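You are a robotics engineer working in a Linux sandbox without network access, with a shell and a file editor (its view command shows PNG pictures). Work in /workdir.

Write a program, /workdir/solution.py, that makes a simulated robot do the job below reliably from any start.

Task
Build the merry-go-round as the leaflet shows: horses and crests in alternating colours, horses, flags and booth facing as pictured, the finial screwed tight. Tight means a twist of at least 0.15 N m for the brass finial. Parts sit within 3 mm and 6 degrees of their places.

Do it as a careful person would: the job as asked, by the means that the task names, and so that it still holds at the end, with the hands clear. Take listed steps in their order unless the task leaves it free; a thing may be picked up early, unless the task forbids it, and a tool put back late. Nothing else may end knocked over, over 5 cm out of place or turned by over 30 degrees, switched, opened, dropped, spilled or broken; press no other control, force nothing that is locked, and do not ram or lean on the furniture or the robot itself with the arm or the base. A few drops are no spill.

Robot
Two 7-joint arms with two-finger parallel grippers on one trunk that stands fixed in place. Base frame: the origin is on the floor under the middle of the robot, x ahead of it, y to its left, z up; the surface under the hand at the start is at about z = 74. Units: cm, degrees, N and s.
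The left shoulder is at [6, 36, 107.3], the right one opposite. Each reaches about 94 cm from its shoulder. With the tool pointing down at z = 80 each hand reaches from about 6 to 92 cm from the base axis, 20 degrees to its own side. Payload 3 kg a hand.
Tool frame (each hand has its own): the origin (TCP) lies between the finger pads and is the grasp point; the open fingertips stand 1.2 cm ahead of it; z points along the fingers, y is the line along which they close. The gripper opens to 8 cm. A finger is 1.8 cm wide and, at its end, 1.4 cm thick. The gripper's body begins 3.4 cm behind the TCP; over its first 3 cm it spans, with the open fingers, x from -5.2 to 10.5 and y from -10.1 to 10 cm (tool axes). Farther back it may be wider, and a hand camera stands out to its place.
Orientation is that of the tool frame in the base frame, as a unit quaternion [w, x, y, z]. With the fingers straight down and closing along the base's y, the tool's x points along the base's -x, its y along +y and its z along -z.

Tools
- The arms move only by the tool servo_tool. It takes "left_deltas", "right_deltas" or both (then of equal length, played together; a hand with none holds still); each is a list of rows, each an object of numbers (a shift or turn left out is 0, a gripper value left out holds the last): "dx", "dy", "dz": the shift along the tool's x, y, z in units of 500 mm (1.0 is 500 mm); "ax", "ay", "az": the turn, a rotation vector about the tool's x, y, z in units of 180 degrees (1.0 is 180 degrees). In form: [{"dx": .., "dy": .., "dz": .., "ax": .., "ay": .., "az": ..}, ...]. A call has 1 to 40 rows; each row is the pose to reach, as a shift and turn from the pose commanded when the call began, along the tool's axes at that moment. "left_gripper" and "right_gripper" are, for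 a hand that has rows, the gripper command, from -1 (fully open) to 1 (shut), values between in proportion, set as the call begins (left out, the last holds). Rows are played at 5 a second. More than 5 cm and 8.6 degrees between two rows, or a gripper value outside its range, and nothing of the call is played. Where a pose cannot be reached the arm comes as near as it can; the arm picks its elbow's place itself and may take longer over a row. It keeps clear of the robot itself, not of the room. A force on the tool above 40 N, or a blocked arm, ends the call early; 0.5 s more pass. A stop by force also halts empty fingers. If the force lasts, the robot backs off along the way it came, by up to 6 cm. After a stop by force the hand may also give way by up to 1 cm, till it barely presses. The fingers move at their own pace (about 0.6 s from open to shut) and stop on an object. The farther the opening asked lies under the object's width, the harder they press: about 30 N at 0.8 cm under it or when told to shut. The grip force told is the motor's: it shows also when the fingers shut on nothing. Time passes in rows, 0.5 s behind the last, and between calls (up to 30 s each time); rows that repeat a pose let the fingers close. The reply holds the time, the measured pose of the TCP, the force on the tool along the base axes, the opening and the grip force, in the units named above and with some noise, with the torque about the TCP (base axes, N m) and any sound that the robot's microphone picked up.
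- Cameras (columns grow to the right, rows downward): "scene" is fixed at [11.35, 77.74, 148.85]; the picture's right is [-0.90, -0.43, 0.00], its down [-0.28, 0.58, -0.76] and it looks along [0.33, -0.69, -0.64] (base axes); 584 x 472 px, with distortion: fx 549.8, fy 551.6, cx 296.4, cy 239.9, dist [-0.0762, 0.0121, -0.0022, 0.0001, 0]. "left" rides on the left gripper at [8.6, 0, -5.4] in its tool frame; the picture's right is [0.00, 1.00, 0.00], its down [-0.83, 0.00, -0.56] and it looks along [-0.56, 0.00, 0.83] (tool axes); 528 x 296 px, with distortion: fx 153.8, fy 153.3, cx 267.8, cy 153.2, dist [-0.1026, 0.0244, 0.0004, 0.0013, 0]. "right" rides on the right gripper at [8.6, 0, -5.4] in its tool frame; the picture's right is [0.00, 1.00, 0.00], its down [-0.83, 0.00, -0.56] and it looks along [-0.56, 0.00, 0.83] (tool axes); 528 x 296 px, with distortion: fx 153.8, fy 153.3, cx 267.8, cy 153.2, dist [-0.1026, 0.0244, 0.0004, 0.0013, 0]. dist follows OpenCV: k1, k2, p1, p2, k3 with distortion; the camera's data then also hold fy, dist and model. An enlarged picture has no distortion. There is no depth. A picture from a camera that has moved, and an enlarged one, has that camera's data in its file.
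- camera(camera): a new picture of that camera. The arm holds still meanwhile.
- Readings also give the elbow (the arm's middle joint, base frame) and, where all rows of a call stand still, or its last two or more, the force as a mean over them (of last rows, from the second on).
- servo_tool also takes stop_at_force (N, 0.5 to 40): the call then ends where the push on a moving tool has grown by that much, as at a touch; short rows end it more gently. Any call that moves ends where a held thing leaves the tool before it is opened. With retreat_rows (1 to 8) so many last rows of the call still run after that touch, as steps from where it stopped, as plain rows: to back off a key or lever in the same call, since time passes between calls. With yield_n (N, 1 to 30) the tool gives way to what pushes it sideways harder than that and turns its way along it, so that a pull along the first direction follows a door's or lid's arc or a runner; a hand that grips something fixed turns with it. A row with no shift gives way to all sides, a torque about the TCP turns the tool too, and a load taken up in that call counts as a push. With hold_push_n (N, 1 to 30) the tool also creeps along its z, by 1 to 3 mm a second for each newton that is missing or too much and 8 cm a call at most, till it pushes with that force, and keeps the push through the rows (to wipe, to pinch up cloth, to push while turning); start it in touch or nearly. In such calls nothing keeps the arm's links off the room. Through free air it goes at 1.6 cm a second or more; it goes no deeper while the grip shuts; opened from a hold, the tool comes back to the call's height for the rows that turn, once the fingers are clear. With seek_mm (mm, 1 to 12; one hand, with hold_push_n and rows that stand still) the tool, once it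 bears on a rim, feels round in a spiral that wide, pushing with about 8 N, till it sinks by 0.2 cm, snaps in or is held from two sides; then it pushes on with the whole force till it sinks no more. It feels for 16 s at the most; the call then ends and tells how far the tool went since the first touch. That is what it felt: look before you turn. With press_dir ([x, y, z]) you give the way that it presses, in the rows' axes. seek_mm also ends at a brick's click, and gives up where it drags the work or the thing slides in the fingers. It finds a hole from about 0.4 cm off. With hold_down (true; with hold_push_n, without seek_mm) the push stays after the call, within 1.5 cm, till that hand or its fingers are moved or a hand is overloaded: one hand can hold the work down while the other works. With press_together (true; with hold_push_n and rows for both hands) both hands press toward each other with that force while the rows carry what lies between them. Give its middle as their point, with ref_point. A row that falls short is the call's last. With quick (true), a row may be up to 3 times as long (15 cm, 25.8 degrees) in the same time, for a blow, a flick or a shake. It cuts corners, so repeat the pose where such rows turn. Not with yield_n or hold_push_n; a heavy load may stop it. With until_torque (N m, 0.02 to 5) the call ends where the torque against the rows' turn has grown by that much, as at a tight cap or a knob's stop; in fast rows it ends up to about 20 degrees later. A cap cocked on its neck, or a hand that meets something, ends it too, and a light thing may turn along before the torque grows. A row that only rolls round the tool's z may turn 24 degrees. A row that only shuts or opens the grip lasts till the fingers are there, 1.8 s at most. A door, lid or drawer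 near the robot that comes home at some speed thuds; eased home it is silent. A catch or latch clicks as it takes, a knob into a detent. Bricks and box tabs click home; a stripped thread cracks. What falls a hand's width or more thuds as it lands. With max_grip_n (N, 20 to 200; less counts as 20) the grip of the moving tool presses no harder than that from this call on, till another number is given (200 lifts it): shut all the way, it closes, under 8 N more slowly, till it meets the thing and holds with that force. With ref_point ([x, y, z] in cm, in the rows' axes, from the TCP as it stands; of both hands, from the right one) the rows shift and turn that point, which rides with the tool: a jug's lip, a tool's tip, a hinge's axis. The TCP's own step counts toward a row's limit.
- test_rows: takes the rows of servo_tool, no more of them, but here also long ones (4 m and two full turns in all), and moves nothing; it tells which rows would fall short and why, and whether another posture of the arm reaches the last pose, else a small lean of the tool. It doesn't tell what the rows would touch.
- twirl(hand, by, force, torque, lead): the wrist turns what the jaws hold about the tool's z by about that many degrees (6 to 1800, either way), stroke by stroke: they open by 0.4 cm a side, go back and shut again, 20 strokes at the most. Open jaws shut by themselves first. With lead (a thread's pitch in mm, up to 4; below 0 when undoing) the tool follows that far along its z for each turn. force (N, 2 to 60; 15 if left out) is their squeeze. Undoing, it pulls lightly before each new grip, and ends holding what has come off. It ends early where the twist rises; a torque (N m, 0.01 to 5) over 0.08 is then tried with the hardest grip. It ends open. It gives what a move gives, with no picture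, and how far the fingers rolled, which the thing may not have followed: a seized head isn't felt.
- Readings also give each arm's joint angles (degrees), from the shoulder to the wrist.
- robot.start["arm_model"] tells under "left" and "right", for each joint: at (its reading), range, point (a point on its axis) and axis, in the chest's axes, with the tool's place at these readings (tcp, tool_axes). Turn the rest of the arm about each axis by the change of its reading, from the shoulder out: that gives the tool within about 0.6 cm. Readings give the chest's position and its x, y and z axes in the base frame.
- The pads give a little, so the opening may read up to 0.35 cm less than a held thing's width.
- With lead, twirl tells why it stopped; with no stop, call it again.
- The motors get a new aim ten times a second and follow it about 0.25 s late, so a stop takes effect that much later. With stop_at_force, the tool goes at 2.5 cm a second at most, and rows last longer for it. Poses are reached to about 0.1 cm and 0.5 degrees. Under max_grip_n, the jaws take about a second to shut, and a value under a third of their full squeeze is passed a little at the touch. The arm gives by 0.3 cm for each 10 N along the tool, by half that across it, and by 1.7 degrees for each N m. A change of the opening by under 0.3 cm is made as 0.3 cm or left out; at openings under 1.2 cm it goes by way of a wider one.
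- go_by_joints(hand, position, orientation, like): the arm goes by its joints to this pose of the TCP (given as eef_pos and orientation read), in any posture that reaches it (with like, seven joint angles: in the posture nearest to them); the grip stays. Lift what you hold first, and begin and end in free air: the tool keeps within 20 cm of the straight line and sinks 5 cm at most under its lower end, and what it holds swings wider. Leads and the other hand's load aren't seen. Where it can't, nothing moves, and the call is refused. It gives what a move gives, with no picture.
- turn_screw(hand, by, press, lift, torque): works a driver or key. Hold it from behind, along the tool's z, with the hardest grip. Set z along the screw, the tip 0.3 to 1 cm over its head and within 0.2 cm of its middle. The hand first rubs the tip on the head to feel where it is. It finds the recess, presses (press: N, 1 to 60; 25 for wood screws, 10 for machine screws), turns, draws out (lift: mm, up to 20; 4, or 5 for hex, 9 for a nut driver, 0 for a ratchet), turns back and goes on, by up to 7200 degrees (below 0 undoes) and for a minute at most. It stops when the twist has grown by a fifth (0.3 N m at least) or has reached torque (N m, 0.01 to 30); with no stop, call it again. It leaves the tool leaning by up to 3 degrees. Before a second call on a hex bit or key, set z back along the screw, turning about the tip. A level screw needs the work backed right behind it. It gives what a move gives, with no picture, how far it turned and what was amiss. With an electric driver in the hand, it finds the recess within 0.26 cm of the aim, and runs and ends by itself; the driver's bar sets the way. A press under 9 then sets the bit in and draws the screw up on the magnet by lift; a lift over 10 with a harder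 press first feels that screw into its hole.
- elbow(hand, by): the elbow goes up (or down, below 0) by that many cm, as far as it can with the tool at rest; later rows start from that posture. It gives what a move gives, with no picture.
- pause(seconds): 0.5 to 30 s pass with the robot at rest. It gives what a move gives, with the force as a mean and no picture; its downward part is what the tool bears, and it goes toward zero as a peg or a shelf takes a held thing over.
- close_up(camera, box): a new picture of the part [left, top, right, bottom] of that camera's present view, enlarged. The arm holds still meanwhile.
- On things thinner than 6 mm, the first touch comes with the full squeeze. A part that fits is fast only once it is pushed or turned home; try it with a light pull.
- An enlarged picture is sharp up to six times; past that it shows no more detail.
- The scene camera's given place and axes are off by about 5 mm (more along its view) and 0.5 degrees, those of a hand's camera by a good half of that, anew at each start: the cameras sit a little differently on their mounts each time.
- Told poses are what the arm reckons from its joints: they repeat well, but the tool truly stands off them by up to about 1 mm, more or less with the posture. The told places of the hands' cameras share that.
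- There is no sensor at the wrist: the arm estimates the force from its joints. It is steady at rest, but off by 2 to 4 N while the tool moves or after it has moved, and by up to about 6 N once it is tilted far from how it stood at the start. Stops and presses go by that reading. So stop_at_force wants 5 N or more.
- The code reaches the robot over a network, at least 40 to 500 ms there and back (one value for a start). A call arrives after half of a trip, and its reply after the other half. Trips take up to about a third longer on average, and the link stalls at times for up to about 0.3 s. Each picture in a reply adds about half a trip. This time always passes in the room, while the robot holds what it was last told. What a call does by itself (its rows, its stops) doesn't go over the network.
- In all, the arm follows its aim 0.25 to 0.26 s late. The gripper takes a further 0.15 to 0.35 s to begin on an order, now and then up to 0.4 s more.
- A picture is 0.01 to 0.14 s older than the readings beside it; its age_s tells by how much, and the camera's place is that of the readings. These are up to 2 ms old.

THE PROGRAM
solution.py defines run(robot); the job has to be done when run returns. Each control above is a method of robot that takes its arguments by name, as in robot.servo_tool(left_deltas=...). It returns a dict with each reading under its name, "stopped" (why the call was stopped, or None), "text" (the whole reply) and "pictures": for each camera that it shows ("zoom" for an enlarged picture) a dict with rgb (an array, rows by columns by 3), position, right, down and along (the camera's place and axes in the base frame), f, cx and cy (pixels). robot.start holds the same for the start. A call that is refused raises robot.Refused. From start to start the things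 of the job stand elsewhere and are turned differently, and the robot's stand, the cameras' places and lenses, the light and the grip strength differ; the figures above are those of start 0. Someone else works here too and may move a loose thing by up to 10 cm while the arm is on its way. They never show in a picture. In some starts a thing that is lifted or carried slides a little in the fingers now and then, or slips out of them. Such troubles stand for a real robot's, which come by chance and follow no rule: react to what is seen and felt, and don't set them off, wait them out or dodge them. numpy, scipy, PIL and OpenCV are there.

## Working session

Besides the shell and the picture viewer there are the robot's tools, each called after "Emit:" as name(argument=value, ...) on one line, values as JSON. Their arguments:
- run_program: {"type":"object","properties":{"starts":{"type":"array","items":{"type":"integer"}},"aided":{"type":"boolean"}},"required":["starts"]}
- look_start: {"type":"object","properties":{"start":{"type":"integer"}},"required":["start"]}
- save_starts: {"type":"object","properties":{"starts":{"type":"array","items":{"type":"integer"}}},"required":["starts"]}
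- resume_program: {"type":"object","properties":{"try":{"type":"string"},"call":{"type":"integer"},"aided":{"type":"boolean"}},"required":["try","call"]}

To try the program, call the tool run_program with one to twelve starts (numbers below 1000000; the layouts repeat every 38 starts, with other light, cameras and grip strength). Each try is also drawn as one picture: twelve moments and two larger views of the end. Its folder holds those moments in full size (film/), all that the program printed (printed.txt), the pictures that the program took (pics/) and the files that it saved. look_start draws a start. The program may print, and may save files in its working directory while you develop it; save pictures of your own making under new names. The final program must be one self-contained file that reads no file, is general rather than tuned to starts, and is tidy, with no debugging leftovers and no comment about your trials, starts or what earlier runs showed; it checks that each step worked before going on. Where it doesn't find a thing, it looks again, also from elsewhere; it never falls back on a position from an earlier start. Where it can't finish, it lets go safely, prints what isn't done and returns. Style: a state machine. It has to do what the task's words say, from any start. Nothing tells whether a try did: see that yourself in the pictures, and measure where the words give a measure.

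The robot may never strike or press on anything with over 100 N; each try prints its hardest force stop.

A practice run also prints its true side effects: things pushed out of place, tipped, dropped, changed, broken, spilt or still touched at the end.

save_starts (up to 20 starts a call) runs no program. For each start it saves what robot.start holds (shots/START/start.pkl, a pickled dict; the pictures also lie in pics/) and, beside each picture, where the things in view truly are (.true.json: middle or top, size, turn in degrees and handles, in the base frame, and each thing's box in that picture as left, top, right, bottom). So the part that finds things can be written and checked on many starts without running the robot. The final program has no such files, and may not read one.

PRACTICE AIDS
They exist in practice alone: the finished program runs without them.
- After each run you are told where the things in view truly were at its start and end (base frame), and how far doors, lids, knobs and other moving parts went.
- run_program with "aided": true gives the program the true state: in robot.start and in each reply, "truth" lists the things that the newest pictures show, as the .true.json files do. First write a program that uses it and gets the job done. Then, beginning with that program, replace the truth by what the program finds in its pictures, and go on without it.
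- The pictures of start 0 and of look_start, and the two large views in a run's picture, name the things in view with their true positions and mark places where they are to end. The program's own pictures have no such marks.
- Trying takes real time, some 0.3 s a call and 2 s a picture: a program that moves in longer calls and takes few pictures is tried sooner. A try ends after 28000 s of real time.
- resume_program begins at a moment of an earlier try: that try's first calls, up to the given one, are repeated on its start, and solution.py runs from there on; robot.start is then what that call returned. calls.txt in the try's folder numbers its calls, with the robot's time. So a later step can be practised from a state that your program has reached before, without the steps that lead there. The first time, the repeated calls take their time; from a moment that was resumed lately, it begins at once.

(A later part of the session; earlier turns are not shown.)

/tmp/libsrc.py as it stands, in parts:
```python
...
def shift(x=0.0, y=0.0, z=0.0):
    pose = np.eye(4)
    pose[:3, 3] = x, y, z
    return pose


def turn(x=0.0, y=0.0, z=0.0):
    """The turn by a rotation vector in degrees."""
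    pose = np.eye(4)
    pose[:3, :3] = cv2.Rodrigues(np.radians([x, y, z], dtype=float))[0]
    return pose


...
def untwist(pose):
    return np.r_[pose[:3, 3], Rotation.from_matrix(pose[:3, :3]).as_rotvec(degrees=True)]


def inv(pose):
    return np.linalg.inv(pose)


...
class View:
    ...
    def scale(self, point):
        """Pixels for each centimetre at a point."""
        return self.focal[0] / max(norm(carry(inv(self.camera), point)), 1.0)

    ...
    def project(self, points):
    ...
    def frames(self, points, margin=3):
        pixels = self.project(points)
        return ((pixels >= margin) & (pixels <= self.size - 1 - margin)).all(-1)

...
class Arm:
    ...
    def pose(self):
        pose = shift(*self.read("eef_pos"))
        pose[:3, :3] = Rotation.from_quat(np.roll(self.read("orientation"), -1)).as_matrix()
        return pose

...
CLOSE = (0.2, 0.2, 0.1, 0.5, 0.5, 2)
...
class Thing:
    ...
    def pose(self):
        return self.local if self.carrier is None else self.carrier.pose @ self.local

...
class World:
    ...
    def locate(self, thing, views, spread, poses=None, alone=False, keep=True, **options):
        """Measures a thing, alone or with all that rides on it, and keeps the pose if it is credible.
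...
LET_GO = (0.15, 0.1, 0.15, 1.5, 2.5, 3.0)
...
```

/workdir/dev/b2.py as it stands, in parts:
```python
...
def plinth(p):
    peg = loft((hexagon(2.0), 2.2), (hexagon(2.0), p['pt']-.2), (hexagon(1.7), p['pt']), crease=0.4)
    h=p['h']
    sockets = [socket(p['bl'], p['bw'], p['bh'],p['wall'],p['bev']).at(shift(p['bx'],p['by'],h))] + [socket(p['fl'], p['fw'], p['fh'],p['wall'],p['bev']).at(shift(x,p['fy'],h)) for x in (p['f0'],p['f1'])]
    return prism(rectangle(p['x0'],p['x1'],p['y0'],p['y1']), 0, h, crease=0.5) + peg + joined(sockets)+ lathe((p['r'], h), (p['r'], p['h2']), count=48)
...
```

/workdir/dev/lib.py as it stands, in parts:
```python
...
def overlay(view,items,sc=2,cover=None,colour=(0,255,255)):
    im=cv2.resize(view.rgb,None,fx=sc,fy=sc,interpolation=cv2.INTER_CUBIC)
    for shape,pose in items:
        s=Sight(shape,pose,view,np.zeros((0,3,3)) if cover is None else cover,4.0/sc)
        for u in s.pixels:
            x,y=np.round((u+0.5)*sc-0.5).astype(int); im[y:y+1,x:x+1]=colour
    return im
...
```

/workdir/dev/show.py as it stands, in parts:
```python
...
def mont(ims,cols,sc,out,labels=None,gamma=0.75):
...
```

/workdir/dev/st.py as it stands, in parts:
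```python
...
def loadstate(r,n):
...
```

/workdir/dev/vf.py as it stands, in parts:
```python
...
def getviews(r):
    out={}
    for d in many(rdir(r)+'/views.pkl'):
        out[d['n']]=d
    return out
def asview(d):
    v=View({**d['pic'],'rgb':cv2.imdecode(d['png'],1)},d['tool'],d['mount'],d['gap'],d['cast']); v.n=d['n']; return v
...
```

View /workdir/pics/a.png

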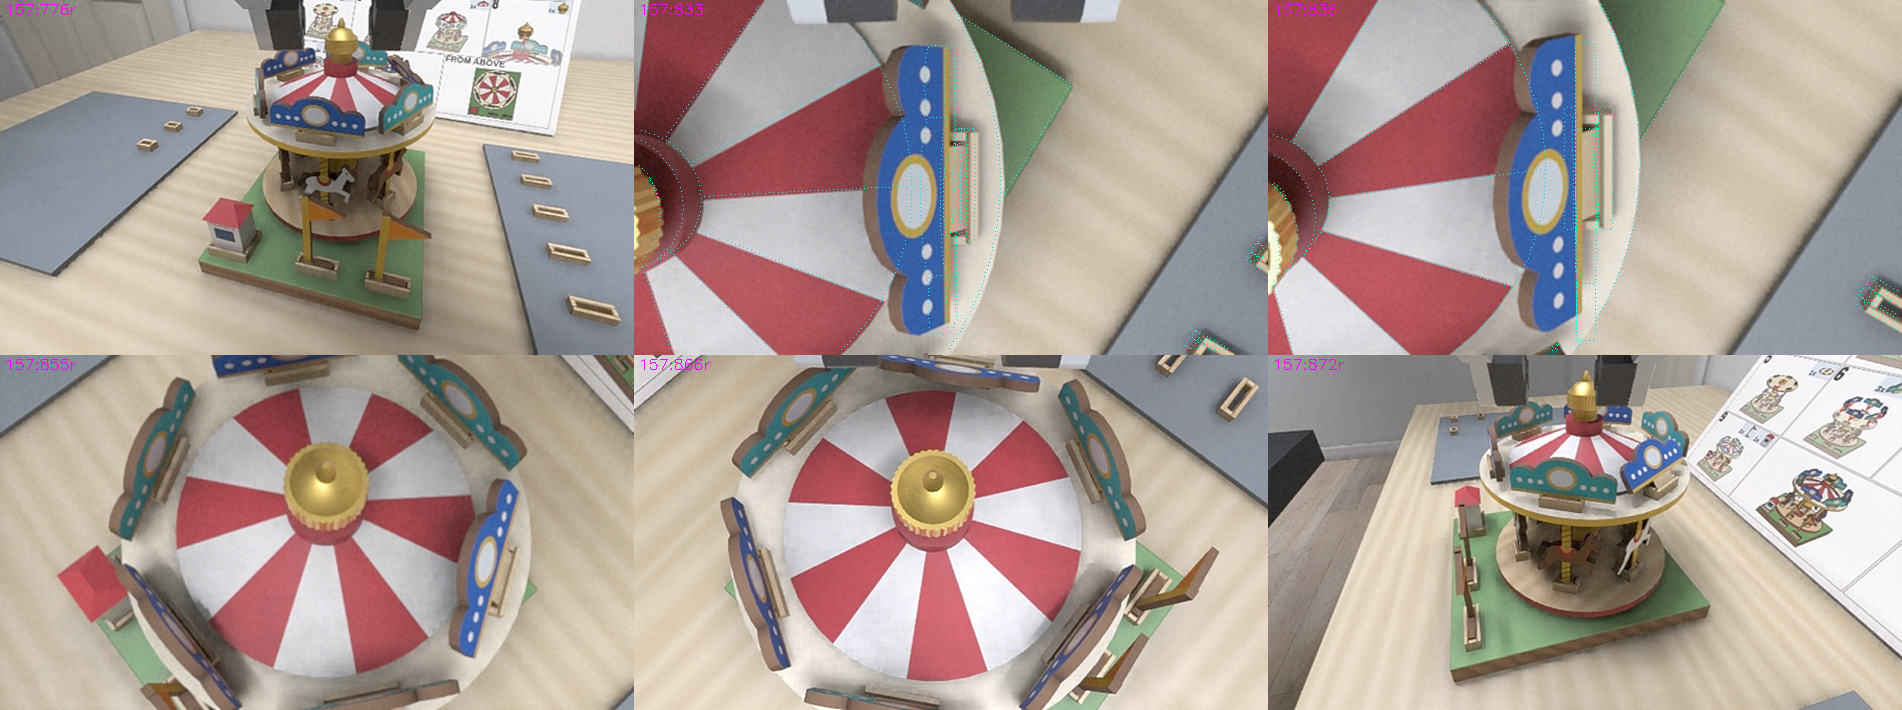

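```bash
cd /workdir; L=runs/038_start157/log.txt; n=$(grep -n 'APPROACH call 453' $L | cut -d: -f1); m=$(grep -n 'INSPECT call 773' $L | cut -d: -f1); sed -n "$n,${m}p" $L | grep -E '^(APPROACH|INSERT|SCREW|EASE|CHECK|RECOVER|PUT|SEARCH)|STOP' | cut -c1-130 | sed -E 's/J \[.*\]//; s/ real [0-9]+//' | tr '\n' '|' | cut -c1-3500; cat src/40_world.py | sed -n 1,140p
```

```text
APPROACH call 453 teal crest right seat at [ 65.61 -18.24  76.17] yaws 90 31 leans 0 0 cost 1.85 None|INSERT call 468|CHECK call 471|APPROACH call 472 canopy left seat at [39.3  25.99 76.17] yaws 10 1 leans 6 0 cost 1.48 None|INSERT call 495|CHECK call 498|APPROACH call 499 finial right REST at [ 34.36 -15.22  75.17] yaws -74 60 leans 45 35 cost 5.94 None|INSERT call 516|CHECK call 519|APPROACH call 523 finial right seat at [ 59.74 -31.04  76.35] yaws 5 1 leans 0 0 cost 1.37 None|INSERT call 540|  #541 servo_tool r rows 10 t 969 pos [54.61  1.58 91.54] F [-1.3  1.1  2.5] Tz 0.17 gap 2.5 gf 40.4 J [ -20   46   66  109  -50  |  #542 servo_tool r rows 7 t 971 pos [54.63  1.56 91.54] F [-1.4  0.7  1.9] Tz 0.05 gap 2.5 gf 39.9 J [ -20   46   66  109  -50   |SCREW call 542|SCREW call 550|SCREW call 558|SCREW call 566|SCREW call 574|SCREW call 582|SCREW call 593|SCREW call 604|SCREW call 615|SCREW call 626|  #627 servo_tool r rows 21 t 1144 pos [54.67  1.64 90.56] F [-0.6 -0.9  2.2] Tz 0.17 gap 2.52 gf 31.9 J [-16  41  59 110 -43  55 |SCREW call 637|  #638 servo_tool r rows 21 t 1157 pos [54.71  1.61 90.52] F [-0.1  0.4  0.1] Tz 0.15 gap 2.54 gf 32.6 J [ -19   46   64  109  -49|EASE_BACK call 642|CHECK call 649|APPROACH call 650 booth right REST at [ 35.59 -32.01  75.  ] yaws -77 -120 leans 2 2 cost 1.36 None|INSERT call 666|CHECK call 669|APPROACH call 670 booth right REST at [ 59.74 -33.89  75.85] yaws -30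 60 leans 32 55 cost 8.67 [-93.82 -43.9   69.29 139|INSERT call 693|CHECK call 696|APPROACH call 697 booth right seat at [ 59.78 -34.05  77.15] yaws 60 -3 leans 29 31 cost 2.96 None|INSERT call 717|  #718 servo_tool r rows 12 t 1311 pos [44.93  7.96 78.91] F [-0.8 -1.4  0.2] Tz 0.16 gap 2.54 gf 40.4 J [-61 -69 121 121  78  23 |CHECK call 721|APPROACH call 722 flag right seat at [ 42.76 -38.74  78.24] yaws -0 -0 leans 35 35 cost 3.88 None|INSERT call 742|CHECK call 745|APPROACH call 746 flag right seat at [ 47.82 -38.73  78.2 ] yaws 1 0 leans 41 40 cost 3.71 [-93.82 -43.9   69.29 139.22 |INSERT call 769|  #770 servo_tool r rows 12 t 1404 pos [44.58  1.64 79.  ] F [-1.6 -2.6  3.4] Tz 0.25 gap 0.42 gf 40.4 J [-82 -53 143 113 138 -14 |CHECK call 772|


# ---------------------------------------------------------------- what stands where

# By how much a pose may be off, as shifts and turns in the base axes.
ROUGH = (0.6, 0.6, 0.15, 1.5, 1.5, 8)
CLOSE = (0.2, 0.2, 0.1, 0.5, 0.5, 2)


@dataclass(eq=False)
class Thing:
    """A thing that has been seen. Its carrier, if any, is an arm or another thing."""
    kind: Kind
    local: np.ndarray
    carrier: object = None

    @property
    def pose(self):
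        return self.local if self.carrier is None else self.carrier.pose @ self.local

    @pose.setter
    def pose(self, pose):
        self.local = pose if self.carrier is None else inv(self.carrier.pose) @ pose

    @property
    def middle(self):
        return carry(self.pose, self.kind.shape.middle)

    @property
    def skin(self):
        return carry(self.pose, self.kind.shape.skin)

    def pass_to(self, carrier):
        pose, self.carrier = self.pose, carrier
        self.pose = pose

    @property
    def root(self):
        return self.carrier.root if isinstance(self.carrier, Thing) else self

    def rides_on(self, carrier):
        return self is carrier or self.carrier is carrier or (
            isinstance(self.carrier, Thing) and self.carrier.rides_on(carrier))


class World:
    """The table and all that has been seen on it."""

    def __init__(self, table):
        self.table = table
        self.things = []
        self.clutter = np.zeros((0, 3))

    def add(self, kind, pose):
        self.things.append(Thing(kind, pose))
        return self.things[-1]

    def all_of(self, *kinds):
        return [thing for thing in self.things if thing.kind in kinds]

    def level(self, points):
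        """The height of the table or the mat under each point."""
        flat = np.array(points, float)[..., :2]
        heights = np.full(flat.shape[:-1], self.table)
        for mat in self.all_of(MAT):
            inside = np.abs((flat - mat.pose[:2, 3]) @ mat.pose[:2, :2]).max(-1) < MAT_SIDE / 2
            heights = np.where(inside, self.table + MAT_HEIGHT, heights)
        return heights

    def cover(self, view, middle, radius, without=()):
        """The triangles that may stand between a camera and a ball."""
        eye = view.camera[:3, 3]
        ray, triangles = middle - eye, [carry(view.tool, hand_triangles(view.gap))] if view.gap is not None else []
        for thing in self.things:
            pose = view.tool @ thing.local if isinstance(thing.carrier, Arm) else thing.pose
            offset = carry(pose, thing.kind.shape.middle) - eye
            in_line = norm(np.clip(offset @ ray / (ray @ ray), 0, 1) * ray - offset) < thing.kind.shape.radius + radius
            if in_line and thing.kind is not MAT and thing not in without:
                triangles.append(carry(pose, thing.kind.shape.triangles))
        return np.concatenate([np.zeros((0, 3, 3)), *triangles])

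    def sightings(self, shape, pose, views, without=()):
        """The views that may show a shape, each with what may hide it."""
        middle = carry(pose, shape.middle)
        return [(shape, view, self.cover(view, middle, shape.radius + 1, without)) for view in views
                if view.frames(middle, -0.7 * shape.radius * view.scale(middle))]

    def measure(self, shape, pose, views, spread, without=(), **options):
        return fit(self.sightings(shape, pose, views, without), pose, spread, **options)

    def group(self, thing):
        return [other for other in self.things if other.rides_on(thing)]

    def locate(self, thing, views, spread, poses=None, alone=False, keep=True, **options):
        """Measures a thing, alone or with all that rides on it, and keeps the pose if it is credible.

        Of several poses to begin with, the first is preferred where the views cannot tell.
        """
        group = [thing] if alone else self.group(thing)
        shape = joined(other.kind.shape.at(inv(thing.pose) @ other.pose) for other in group)
        found = best((self.measure(shape, pose, views, spread, group, **options) for pose in poses or [thing.pose]), 0.04)
        if keep and found.is_fair:
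            thing.pose = found.pose if thing.carrier else self.laid_flat(thing.kind, found.pose)
        return found

    def laid_flat(self, kind, pose):
        """The exact pose of a flat part that is seen lying on the table or a mat; any other pose as it is."""
        middle, face = carry(pose, kind.shape.middle), pose[:3, 1] * np.sign(pose[2, 1])
        flat = shift(*middle) @ turn(*np.degrees(np.cross(face, (0, 0, 1)))) @ shift(*-middle) @ pose
        flat = raised(flat, float(self.level(middle)) - kind.shape.lowest(flat))
        is_flat = np.abs(carry(flat, kind.shape.ends) - carry(pose, kind.shape.ends)).max() < 0.35
        return flat if kind.holder and lies(pose) and is_flat else pose

    def recognise(self, kind, pose, views, without=()):
        """The kind of this form whose paint is seen at a pose; the given one where that is unclear."""
        def evidence(other):
            found = self.measure(other.shape, pose, views, [0.01] * 6, without, tries=0)
            return found.paint * found.dabs + 2 * (other is kind)

        return max(family_of(kind), key=evidence)

    def fresh_pixels(self, view, paint):
        """A mask of a view without the leaflet and the patches where known parts show a paint."""
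        mask = np.ones(view.size[::-1], np.uint8)
        for thing in self.things:
            shape = thing.kind.shape
            marks = thing.skin[::20] if thing.kind is LEAFLET else carry(thing.pose, shape.dabs[shape.paints == paint])
            marks = marks[view.frames(marks, -50)]
            if len(marks) and thing.kind is not MAT:
                hull = cv2.convexHull(view.project(marks).astype(np.int32))
                cv2.fillConvexPoly(mask, hull, 0)
                cv2.polylines(mask, [hull], True, 0, int(view.scale(thing.middle)) + 2)
        return mask

    def paint_peaks(self, kind, rest, views, centre, reach, lifts):
        """Poses round a centre, so high over the ground, at which a kind's paints stand out; the likeliest first."""
        shape = kind.shape
        step = max(shape.radius / 12, 0.25)
        rim, half = int(1.2 * shape.radius / step) + 6, int(reach / step)
        axis = step * np.arange(-half - rim, half + rim + 1)
```

```bash
cd /workdir/dev; cat > cr.py <<'E'
"""python cr.py RUN x y z radius first last [max] -> pics/a.png: crops round a point in all views that frame it"""
from vf import *
r=sys.argv[1]; P=np.array(list(map(float,sys.argv[2:5]))); R=float(sys.argv[5]); a,b=map(int,sys.argv[6:8]); N=int(sys.argv[8]) if len(sys.argv)>8 else 24
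V=getviews(r); ims=[]; names=[]
for k in sorted(V):
    if not a<=k<=b: continue
    v=asview(V[k])
    if not v.frames(P,-0.5*R*v.scale(P)): continue
    u=v.project(P[None])[0]; h=R*v.scale(P)
    im=overlay(v,[],1.0,np.zeros((0,3,3)))
    M=np.array([[110/h,0,110-u[0]*110/h],[0,110/h,110-u[1]*110/h]])
    ims.append(cv2.warpAffine(im,M,(220,220))[::-1,::-1].copy()); names.append(str(k))
i=np.unique(np.linspace(0,len(ims)-1,N).round().astype(int))
mont([ims[j] for j in i],8,1,'/workdir/pics/a.png',[names[j] for j in i])
E
python cr.py 038_start157 58.1 -4.1 87 4.5 470 790 32
```

```text
(no output)
```

View /workdir/pics/a.png

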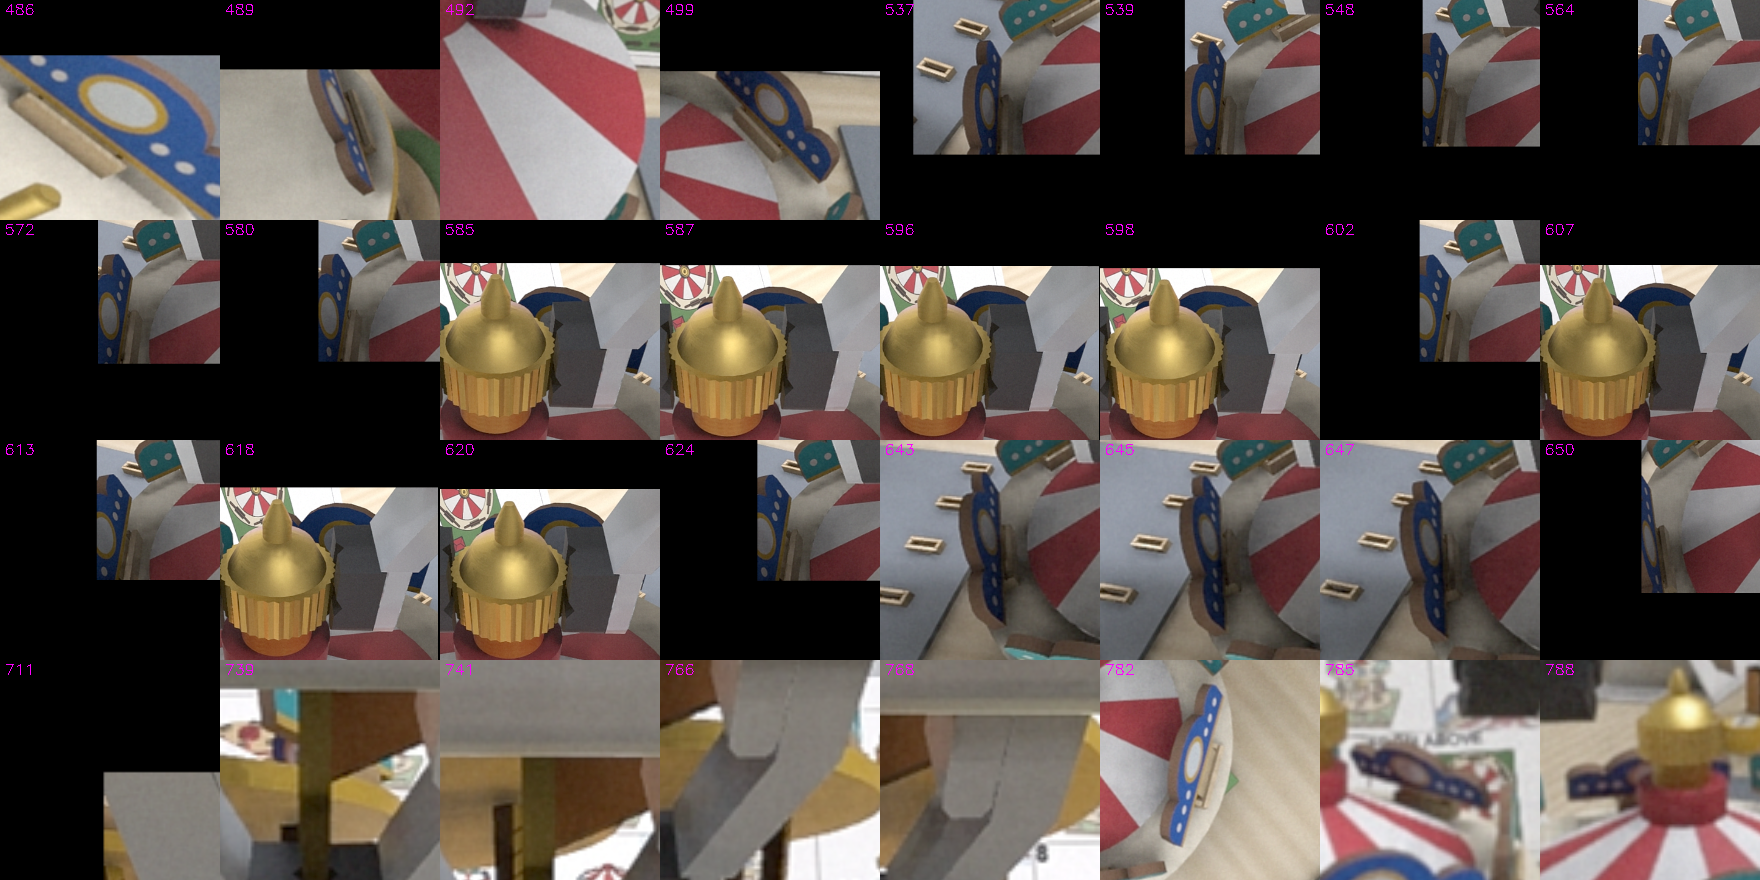

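```bash
cd /workdir; L=runs/038_start157/log.txt; n=$(grep -n 'CHECK call 649' $L | cut -d: -f1); m=$(grep -n 'INSPECT call 773' $L | cut -d: -f1); sed -n "$n,$((m+14))p" $L | grep -E '^  #|NO ROUTE|^APP' | sed -E 's/servo_tool //; s/ Tz [^ ]+//; s/ gf [^ ]+//; s/ +/ /g' | cut -c1-120 | awk '/APP/||/NO R/||/rows (1[0-9]|[2-4][0-9]|0) /'; sed -n '700,703p' runs/038_start157/calls.txt | cut -c1-200
```

```text
APPROACH call 650 real 1184 booth right REST at [ 35.59 -32.01 75. ] yaws -77 -120 leans 2 2 cost 1.36 None
 #652 r rows 23 t 1191 pos [ 43.23 -18.62 96.62] F [0.3 1.9 0.6] gap 6.83 J [-102 23 126 150 -28 47 17] 
 #653 r rows 23 t 1196 pos [ 35.77 -31.86 82.17] F [-1.4 1.2 3.7] gap 6.83 J [-126 4 129 171 -19 14 99] 
 #655 r rows 16 t 1200 pos [ 35.62 -31.97 76.2 ] F [-1.5 1.2 5.5] gap 6.83 J [-127 -19 152 162 69 10 36] 
 #662 r rows 10 t 1210 pos [ 60.01 -33.88 79.36] F [-2.1 0.9 1.7] gap 4.66 J [-125 -44 129 122 55 44 86] 
 #669 r rows 10 t 1219 pos [ 59.97 -34.01 82.8 ] F [-0.2 1.1 0.3] gap 5.67 J [-121 -41 124 124 52 45 88] 
APPROACH call 670 real 1218 booth right REST at [ 59.74 -33.89 75.85] yaws -30 60 leans 32 55 cost 8.67 [-93.82 -43.9 69
 #672 r rows 26 t 1235 pos [ 48.05 -49.96 102.03] F [0.4 1. 1. ] gap 5.67 J [-61 -19 42 142 16 53 -30] 
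 #673 go_by_joints r rows 0 t 1236 pos [ 48.03 -50.03 101.99] F [-0.4 1.5 1.2] gap 5.67 J [-91 -40 68 140 41 64 -50] sto
 #675 r rows 18 t 1241 pos [ 56.79 -32.23 81.63] F [-2.2 -0.7 1. ] gap 4.58 J [-90 -67 115 136 106 26 -23] 
 #678 r rows 14 t 1244 pos [ 58.17 -33.99 85.23] F [-1.4 0.9 1.1] gap 4.58 J [-104 -56 106 127 68 59 -46] 
 #681 r rows 14 t 1249 pos [ 56.91 -32.23 81.68] F [-0.7 -1.2 0.9] gap 4.58 J [-90 -67 115 136 104 26 -21] 
 #682 r rows 15 t 1252 pos [ 59.63 -33.82 76.57] F [-1.4 -0.4 1. ] gap 4.58 J [-98 -75 120 128 111 27 -25] 
 #689 r rows 27 t 1265 pos [ 60.16 -33.22 79.92] F [-0.4 3. 0.7] gap 2.54 J [-111 -82 112 95 28 82 -68] 
 #696 r rows 10 t 1274 pos [ 62.55 -29.07 80.69] F [-0.2 1.9 1. ] gap 3.55 J [-114 -82 113 85 27 88 -64] 
APPROACH call 697 real 1256 booth right seat at [ 59.78 -34.05 77.15] yaws 60 -3 leans 29 31 cost 2.96 None
 #699 r rows 15 t 1280 pos [ 58.24 -36.82 82.65] F [-0.5 -1.1 1.2] gap 4.64 J [-127 -37 122 132 89 54 -130] 
 #702 r rows 14 t 1283 pos [ 59.96 -35.58 86.51] F [-1.3 -0.6 1.5] gap 4.64 J [-113 -44 112 125 56 51 -131] 
 #705 r rows 14 t 1288 pos [ 58.26 -36.76 82.54] F [-0.6 -1.5 2.4] gap 4.64 J [-128 -37 122 132 90 54 -131] 
 #706 r rows 16 t 1291 pos [ 59.74 -34.26 77.34] F [-1. -2.5 1.9] gap 4.64 J [-130 -46 129 127 98 54 -133] 
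 #713 r rows 29 t 1305 pos [45.11 8.28 81.36] F [-1.8 -1.6 1.1] gap 2.54 J [-58 -69 117 122 72 27 19] 
 #718 r rows 12 t 1311 pos [44.93 7.96 78.91] F [-0.8 -1.4 0.2] gap 2.54 J [-61 -69 121 121 78 23 12] STOP stopped in ro
 #721 r rows 10 t 1318 pos [41.89 7.86 83.26] F [-0.6 -0.3 -0.4] gap 3.55 J [-52 -65 115 127 73 26 16] 
APPROACH call 722 real 1295 flag right seat at [ 42.76 -38.74 78.24] yaws -0 -0 leans 35 35 cost 3.88 None
 #724 r rows 17 t 1326 pos [ 38.94 -37.53 82.96] F [-1.5 -0.7 1.6] gap 2.54 J [-61 -73 112 173 144 53 -70] 
 #727 r rows 15 t 1330 pos [ 41.56 -39.55 87.6 ] F [-0.9 1.9 1.7] gap 2.54 J [-80 -56 87 158 73 59 -89] 
 #730 r rows 15 t 1334 pos [ 38.91 -37.51 83.09] F [-1.9 -2.2 1.6] gap 2.54 J [-68 -57 104 171 142 44 -86] 
 #731 r rows 16 t 1338 pos [ 42.48 -37.53 78.14] F [-2. -2.5 1.7] gap 2.54 J [-82 -64 116 161 150 47 -89] 
 #738 r rows 13 t 1347 pos [44.42 -3.46 82.6 ] F [-1.5 -2.7 -0.1] gap 0.42 J [-86 -39 146 127 117 -13 -50] 
 #743 r rows 12 t 1354 pos [44.48 -3.63 79.13] F [-0.5 -1.6 5. ] gap 0.42 J [-80 -47 140 126 123 -6 -51] 
 #745 r rows 10 t 1358 pos [41.16 -3.65 83.92] F [-0.2 -1.3 -0.8] gap 2.23 J [-79 -36 142 131 121 -14 -51] 
APPROACH call 746 real 1323 flag right seat at [ 47.82 -38.73 78.2 ] yaws 1 0 leans 41 40 cost 3.71 [-93.82 -43.9 69.29 
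 NO ROUTE right [ 48. -50. 102.] yaw 0 tilt 0
 #748 r rows 21 t 1367 pos [ 47.81 -50. 102.02] F [-1.2 -1.7 1.8] gap 2.23 J [-44 -25 31 158 82 20 -85] 
 #749 go_by_joints r rows 0 t 1370 pos [ 48.03 -49.98 101.99] F [0.6 1.3 2.9] gap 2.23 J [-91 -40 68 140 41 64 -50] stop
 #751 r rows 15 t 1373 pos [ 43.61 -37.69 82.44] F [-1.7 -2.7 2.4] gap 2.52 J [-80 -56 108 164 150 44 -99] 
 #754 r rows 16 t 1378 pos [ 46.55 -39.67 87.59] F [-2.3 0.5 1. ] gap 2.52 J [-90 -51 92 149 69 57 -87] 
 #757 r rows 16 t 1382 pos [ 43.76 -37.55 82.57] F [-2.3 -2.3 2. ] gap 2.52 J [-79 -55 107 163 149 42 -97] 
 #758 r rows 16 t 1386 pos [ 47.58 -37.56 78.03] F [-2.1 -2.4 0.7] gap 2.52 J [-91 -62 117 154 154 45 -97] 
 #765 r rows 21 t 1397 pos [44.54 1.62 82.48] F [-2.8 -1.5 1.4] gap 0.42 J [-83 -47 143 114 137 -17 -67] 
 #770 r rows 12 t 1404 pos [44.58 1.64 79. ] F [-1.6 -2.6 3.4] gap 0.42 J [-82 -53 143 113 138 -14 -64] STOP stopped in 
 #772 r rows 10 t 1408 pos [40.77 1.64 83.61] F [-0.3 -1.9 -2.2] gap 2.23 J [-76 -44 141 119 137 -18 -64] 
 NO ROUTE right [55.49 0.96 99.34] yaw -50 tilt 20
 NO ROUTE right [54.82 0.71 99.34] yaw -90 tilt 20
 NO ROUTE right [55.87 1.76 99.34] yaw 0 tilt 20
 NO ROUTE right [52.76 4.22 98.96] yaw -50 tilt 0
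 NO ROUTE right [54.82 4.97 98.96] yaw -90 tilt 0
 NO ROUTE right [51.62 1.76 98.96] yaw 0 tilt 0
 #775 r rows 11 t 1416 pos [41.39 -1.43 95.07] F [-1.4 -0.2 1.1] gap 2.23 J [-109 -16 162 117 158 -30 -124] 
 NO ROUTE right [ 49.95 -10.04 95.02] yaw 75 tilt 25
 NO ROUTE right [ 42.01 -1.22 100.64] yaw 15 tilt 10
 NO ROUTE right [ 50.14 -9.34 100.64] yaw 75 tilt 10
 NO ROUTE right [ 48. -50. 102.] yaw 0 tilt 0
 #778 r rows 20 t 1424 pos [ 48.02 -49.98 102.11] F [-1.3 -2.3 0.1] gap 2.23 J [-129 30 122 143 123 -21 -143] 
 #779 go_by_joints r rows 0 t 1428 pos [ 47.99 -50. 101.97] F [-1.1 2.2 1. ] gap 2.23 J [ -8 -14 -11 142 -3 52 -16] stop
 #781 l rows 17 t 1433 pos [55.48 2.52 99.31] F [-1.5 -0.3 1.3] gap 3.67 J [ 7 16 24 111 15 59 71] 
700 1279.6 s close_up
701 1279.8 s test_rows
702 1283.3 s servo_tool
703 1283.4 s close_up
```

```bash
cd /workdir/dev; cat > t1.py <<'E'
from st import *
r='038_start157'
job=loadstate(r,773); V=getviews(r); W=job.world
for ks in ([776,782,785,788],[855,858,861,866,869,872],[836],[833]):
    views=[asview(V[k]) for k in ks]
    seat=job.seats[11]; th=seat.thing
    W.locate(job.plinth.thing,views,CLOSE); 
    for lean,z in ((0,0),(8,.05),(16,.2),(24,.3),(32,.3),(-8,.05),(-16,.2),(-24,.3)):
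        p=seat.pose@shift(z=0.35+z)@turn(x=lean)@shift(z=-0.35)
        f=W.locate(th,views,LET_GO,[p],frame=seat.pose,alone=True,keep=False)
        print(ks[0],lean,'e %.2f p %.2f'%(f.edges,f.paint),f.is_fair,untwist(inv(seat.pose)@f.pose).round(2))
E
python t1.py | grep -v '^    fit'; sed -n '/^def fit/,/^def /p' ../src/20_fit.py; sed -n '/^class Fit/,/^def /p' ../src/20_fit.py;  sed -n '/^def best/,/^def /p' ../src/20_fit.py
```

```text
776 0 e 0.44 p 0.32 False [ 0.09  0.14 -0.07 -1.09  0.44 -0.74]
776 8 e 0.40 p 0.24 False [ 0.06  0.23 -0.07  6.4   0.43  1.55]
776 16 e 0.36 p 0.19 False [-0.11  0.3   0.08 14.64 -0.9   1.42]
776 24 e 0.39 p 0.12 False [-0.11  0.27  0.06 23.8  -1.56 -2.31]
776 32 e 0.39 p 0.12 False [-0.16  0.37  0.11 31.33 -1.74 -2.23]
776 -8 e 0.59 p 0.45 True [-0.01 -0.04 -0.05 -8.39  0.15 -2.76]
776 -16 e 0.52 p 0.36 True [ -0.14   0.06   0.07 -17.23  -0.69  -1.16]
776 -24 e 0.50 p 0.46 True [ -0.08   0.02   0.21 -24.84  -0.42  -2.18]
855 0 e 0.44 p 0.31 False [ 0.05  0.25 -0.03 -1.71 -0.79 -1.63]
855 8 e 0.43 p 0.27 False [-0.17  0.24  0.09  5.92 -1.92  3.43]
855 16 e 0.39 p 0.17 False [-0.14  0.34  0.02 14.6  -0.28  0.9 ]
855 24 e 0.39 p 0.18 False [-0.02  0.51  0.15 22.07 -1.19 -0.02]
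855 32 e 0.34 p 0.09 False [-0.03  0.43  0.12 30.57 -2.3  -2.68]
855 -8 e 0.47 p 0.39 True [-0.16  0.09  0.   -9.42 -1.59  0.69]
855 -16 e 0.54 p 0.50 True [ -0.16   0.14   0.13 -18.38  -0.2   -2.47]
855 -24 e 0.51 p 0.50 True [ -0.13   0.03   0.23 -25.37   0.16  -2.54]
836 0 e 0.57 p 0.00 True [-0.01  0.07  0.   -0.09 -0.19 -0.24]
836 8 e 0.76 p 0.44 True [-0.01  0.09  0.05  0.4  -0.02 -0.25]
836 16 e 0.22 p 0.39 False [-0.01  0.38  0.21 14.03  0.27 -0.07]
836 24 e 0.27 p 0.17 False [ 0.04  0.45  0.28 20.94 -0.17 -2.48]
836 32 e 0.37 p 0.00 False [ 0.01  0.47  0.35 30.51 -0.16 -0.3 ]
836 -8 e 0.41 p 0.92 False [-0.03  0.34  0.05 -8.49 -0.16 -0.29]
836 -16 e 0.34 p 0.89 False [ -0.01   0.22   0.2  -16.34   0.01   0.5 ]
836 -24 e 0.42 p 0.92 False [  0.03   0.03   0.31 -25.7   -0.56  -0.94]
833 0 e 0.82 p 0.00 True [ 0.01 -0.05  0.01 -0.    0.16  0.  ]
833 8 e 0.73 p 0.19 True [ 0.07  0.1   0.03  0.68  0.58 -0.04]
833 16 e 0.26 p 0.28 False [ 0.02  0.35  0.17 12.11  0.06 -1.19]
833 24 e 0.29 p 0.25 False [ 0.02  0.46  0.3  21.3   0.66  2.61]
833 32 e 0.34 p 0.00 False [ 0.01  0.44  0.25 28.96 -0.27  0.09]
833 -8 e 0.41 p 0.90 False [-0.07  0.34  0.08 -8.35 -0.64 -0.09]
833 -16 e 0.33 p 0.92 False [ -0.14   0.22   0.21 -16.9   -1.2    0.56]
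833 -24 e 0.39 p 1.00 False [  0.06   0.05   0.32 -25.34   0.54   0.08]
def fit(sightings, pose, spread, frame=None, tries=2):
    """The best fit from the given pose and from searches round it."""
    if not sightings:
        return Fit()
    problem, start = posing(sightings, pose, spread, frame), np.zeros(6)
    fits = [problem.adjust(start)]
    while len(fits) <= tries and (len(fits) == 1 or max(f.edges for f in fits) < 0.7):
        fits.append(problem.adjust(problem.search(start, problem.spread)))
    found = best(fits)
    found.pose = problem.poses_for(found.values)[0]
    return found
class Fit:
    """Parameters that put a shape on its picture, with the shares of edges and paint that agree."""
    values: np.ndarray = None
    edges: float = 0.0
    paint: float = 0.0
    support: float = 0.0
    dabs: int = 0
    pose: np.ndarray = None

    @property
    def merit(self):
        paint = (self.paint * self.dabs + 0.5) / (self.dabs + 1)
        return (self.edges + 0.5 * paint) * self.support / (self.support + 10)

    @property
    def is_sure(self):
        return self.edges > 0.62 and self.merit > 0.9

    @property
    def is_fair(self):
        return self.edges > 0.42 and self.merit > 0.62


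def best(fits, bias=0.0):
def best(fits, bias=0.0):
    """The fit that explains the most, with a bias for the first. Edges that one of them hides count as half seen."""
    fits = list(fits)
    most = max(found.support for found in fits) + 1e-9
    return max(fits, key=lambda found: found.merit + bias * (found is fits[0])
               - max(found.edges - 0.5, 0) * (1 - found.support / most))


class Problem:
    """Shapes seen in views, as (shape, view, cover), whose poses follow from some parameters."""

    def __init__(self, sightings, poses_for, spread):
        self.sightings, self.poses_for, self.spread = sightings, poses_for, np.array(spread, float)

    def sights(self, values, spacing):
        """Each sight, with its poses for a small change of each parameter."""
        nudged = zip(*(self.poses_for(values + NUDGE * step) for step in np.eye(len(values))))
        return [(Sight(shape, pose, view, cover, spacing), poses)
                for (shape, view, cover), pose, poses in zip(self.sightings, self.poses_for(values), nudged)]

    def best_step(self, values, steps, blur, penalty=0.0):
        sights = self.sights(values, 6.0)
        edges, paint = sum(sight.match(nudged, steps, blur) for sight, nudged in sights)
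        scores = (edges / (sum(sight.weight.sum() for sight, _ in sights) + 15)
                  + 0.6 * paint / (sum(len(sight.dabs) for sight, _ in sights) + 3) - penalty)
        return values + steps[scores.argmax()], float(scores.max())

    def search(self, values, spread):
        """Narrows down on the best match by ever smaller random steps."""
        shape, view, _ = self.sightings[0]
        scale = view.scale(carry(self.poses_for(values)[0], shape.middle))
        spread = np.array(spread, float)
        while True:
            blur = 0.4 * norm(spread * np.repeat([1, np.radians(shape.radius) / 2], 3))
            steps = RANDOM.normal(size=(500, 6)) * spread * (np.arange(500) > 0)[:, None]
            values, _ = self.best_step(values, steps, blur, 0.003 * (((values + steps) / self.spread) ** 2).sum(1))
            spread *= 0.5
            if blur * scale < 2:
                return values

    def adjust(self, values, reaches=(4, 2.5, 2)):
        """Draws the spots onto the edges near them by robust least squares."""
        for reach in reaches:
            sights = [(sight, nudged) for sight, nudged in self.sights(values, 4.0) if len(sight.spots)]
            if not sights:
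                return Fit(values)
            slopes = np.concatenate([(s.moves(s.spots, nudged) * s.across).sum(2).T / NUDGE for s, nudged in sights])
            sights = [sight for sight, _ in sights]
            weight = np.concatenate([sight.weight for sight in sights])
            cuts = np.cumsum([len(sight.spots) for sight in sights])[:-1]
            for sight in sights:
                sight.scan(reach)
            step = np.zeros(len(values))
            for width in reach / 2 * np.linspace(1, 0.5, 5):
                expected = slopes @ step
                offset, clear = np.concatenate(
                    [s.nearest_edges(e, width) for s, e in zip(sights, np.split(expected, cuts))], axis=1)
                trust = 0.5 * weight * clear / (1 + ((offset - expected) / (0.6 * width)) ** 2) ** 2
                step = np.linalg.solve(slopes.T @ (slopes * trust[:, None]) + np.diag(self.spread ** -2),
                                       slopes.T @ (trust * offset) - values / self.spread ** 2)
            values = values + step
        agreeing = (weight * clear * (np.abs(offset - slopes @ step) < 1)).sum()
        paint = np.concatenate([s.view.feature(0, s.view.project(s.dabs), 2 + s.paints) for s in sights])
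        return Fit(values, agreeing / weight.sum(), paint.sum() / max(len(paint), 1), weight.sum(), len(paint))


def posing(sightings, pose, spread, frame=None):
```

```bash
cd /workdir/dev; cat > t1.py <<'E'
from st import *
r='038_start157'
job=loadstate(r,773); V=getviews(r); W=job.world
for ks in ([776,782,785,788],[855,858,861,866,869,872],[836],[833]):
    views=[asview(V[k]) for k in ks]
    seat=job.seats[11]; th=seat.thing
    if len(ks)>1: W.locate(job.plinth.thing,views,CLOSE); 
    for lean,z,y in ((-24,.3,0),(-30,.35,-.15),(-36,.4,-.2),(-42,.4,-.3),(-48,.5,-.3)):
        p=seat.pose@shift(y=y,z=z)@turn(x=lean)
        f=W.locate(th,views,(.15,.2,.2,6,2.5,3),[p],frame=seat.pose,alone=True,keep=False)
        print(ks[0],lean,'e %.2f p %.2f'%(f.edges,f.paint),f.is_fair,untwist(inv(seat.pose)@f.pose).round(2))
E
python t1.py | grep -v '^    fit'
```

```text
776 -24 e 0.68 p 0.59 True [ -0.21  -0.04   0.19 -31.11  -0.93  -2.82]
776 -30 e 0.71 p 0.61 True [ -0.16  -0.14   0.27 -34.02   0.14  -2.8 ]
776 -36 e 0.83 p 0.65 True [ -0.24  -0.15   0.24 -34.03   0.23  -2.79]
776 -42 e 0.83 p 0.63 True [ -0.24  -0.18   0.26 -35.05   0.12  -2.39]
776 -48 e 0.74 p 0.67 True [ -0.24  -0.26   0.31 -37.2    0.43  -2.76]
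855 -24 e 0.73 p 0.65 True [ -0.21  -0.18   0.33 -38.47   0.37  -2.42]
855 -30 e 0.72 p 0.65 True [ -0.2   -0.1    0.28 -36.08   0.35  -3.35]
855 -36 e 0.71 p 0.67 True [ -0.21  -0.21   0.37 -39.69   0.22  -1.99]
855 -42 e 0.71 p 0.67 True [ -0.21  -0.17   0.32 -37.32   0.39  -2.48]
855 -48 e 0.74 p 0.66 True [ -0.22  -0.22   0.36 -39.97   0.73  -3.06]
836 -24 e 0.81 p 1.00 True [ -0.25  -0.11   0.49 -36.6    0.1   -2.59]
836 -30 e 0.81 p 1.00 True [ -0.24  -0.12   0.5  -36.62   0.05  -2.61]
836 -36 e 0.83 p 1.00 True [ -0.24  -0.12   0.5  -36.65   0.06  -2.6 ]
836 -42 e 0.82 p 1.00 True [ -0.25  -0.12   0.49 -36.76   0.15  -2.58]
836 -48 e 0.82 p 1.00 True [ -0.25  -0.12   0.5  -36.75   0.1   -2.59]
833 -24 e 0.82 p 1.00 True [ -0.25  -0.14   0.44 -36.67  -0.17  -2.64]
833 -30 e 0.83 p 1.00 True [ -0.25  -0.14   0.45 -36.7   -0.2   -2.65]
833 -36 e 0.84 p 1.00 True [ -0.24  -0.14   0.47 -36.7   -0.29  -2.66]
833 -42 e 0.85 p 1.00 True [ -0.26  -0.14   0.43 -36.93   0.01  -2.57]
833 -48 e 0.87 p 1.00 True [ -0.25  -0.14   0.44 -36.93  -0.06  -2.59]
```

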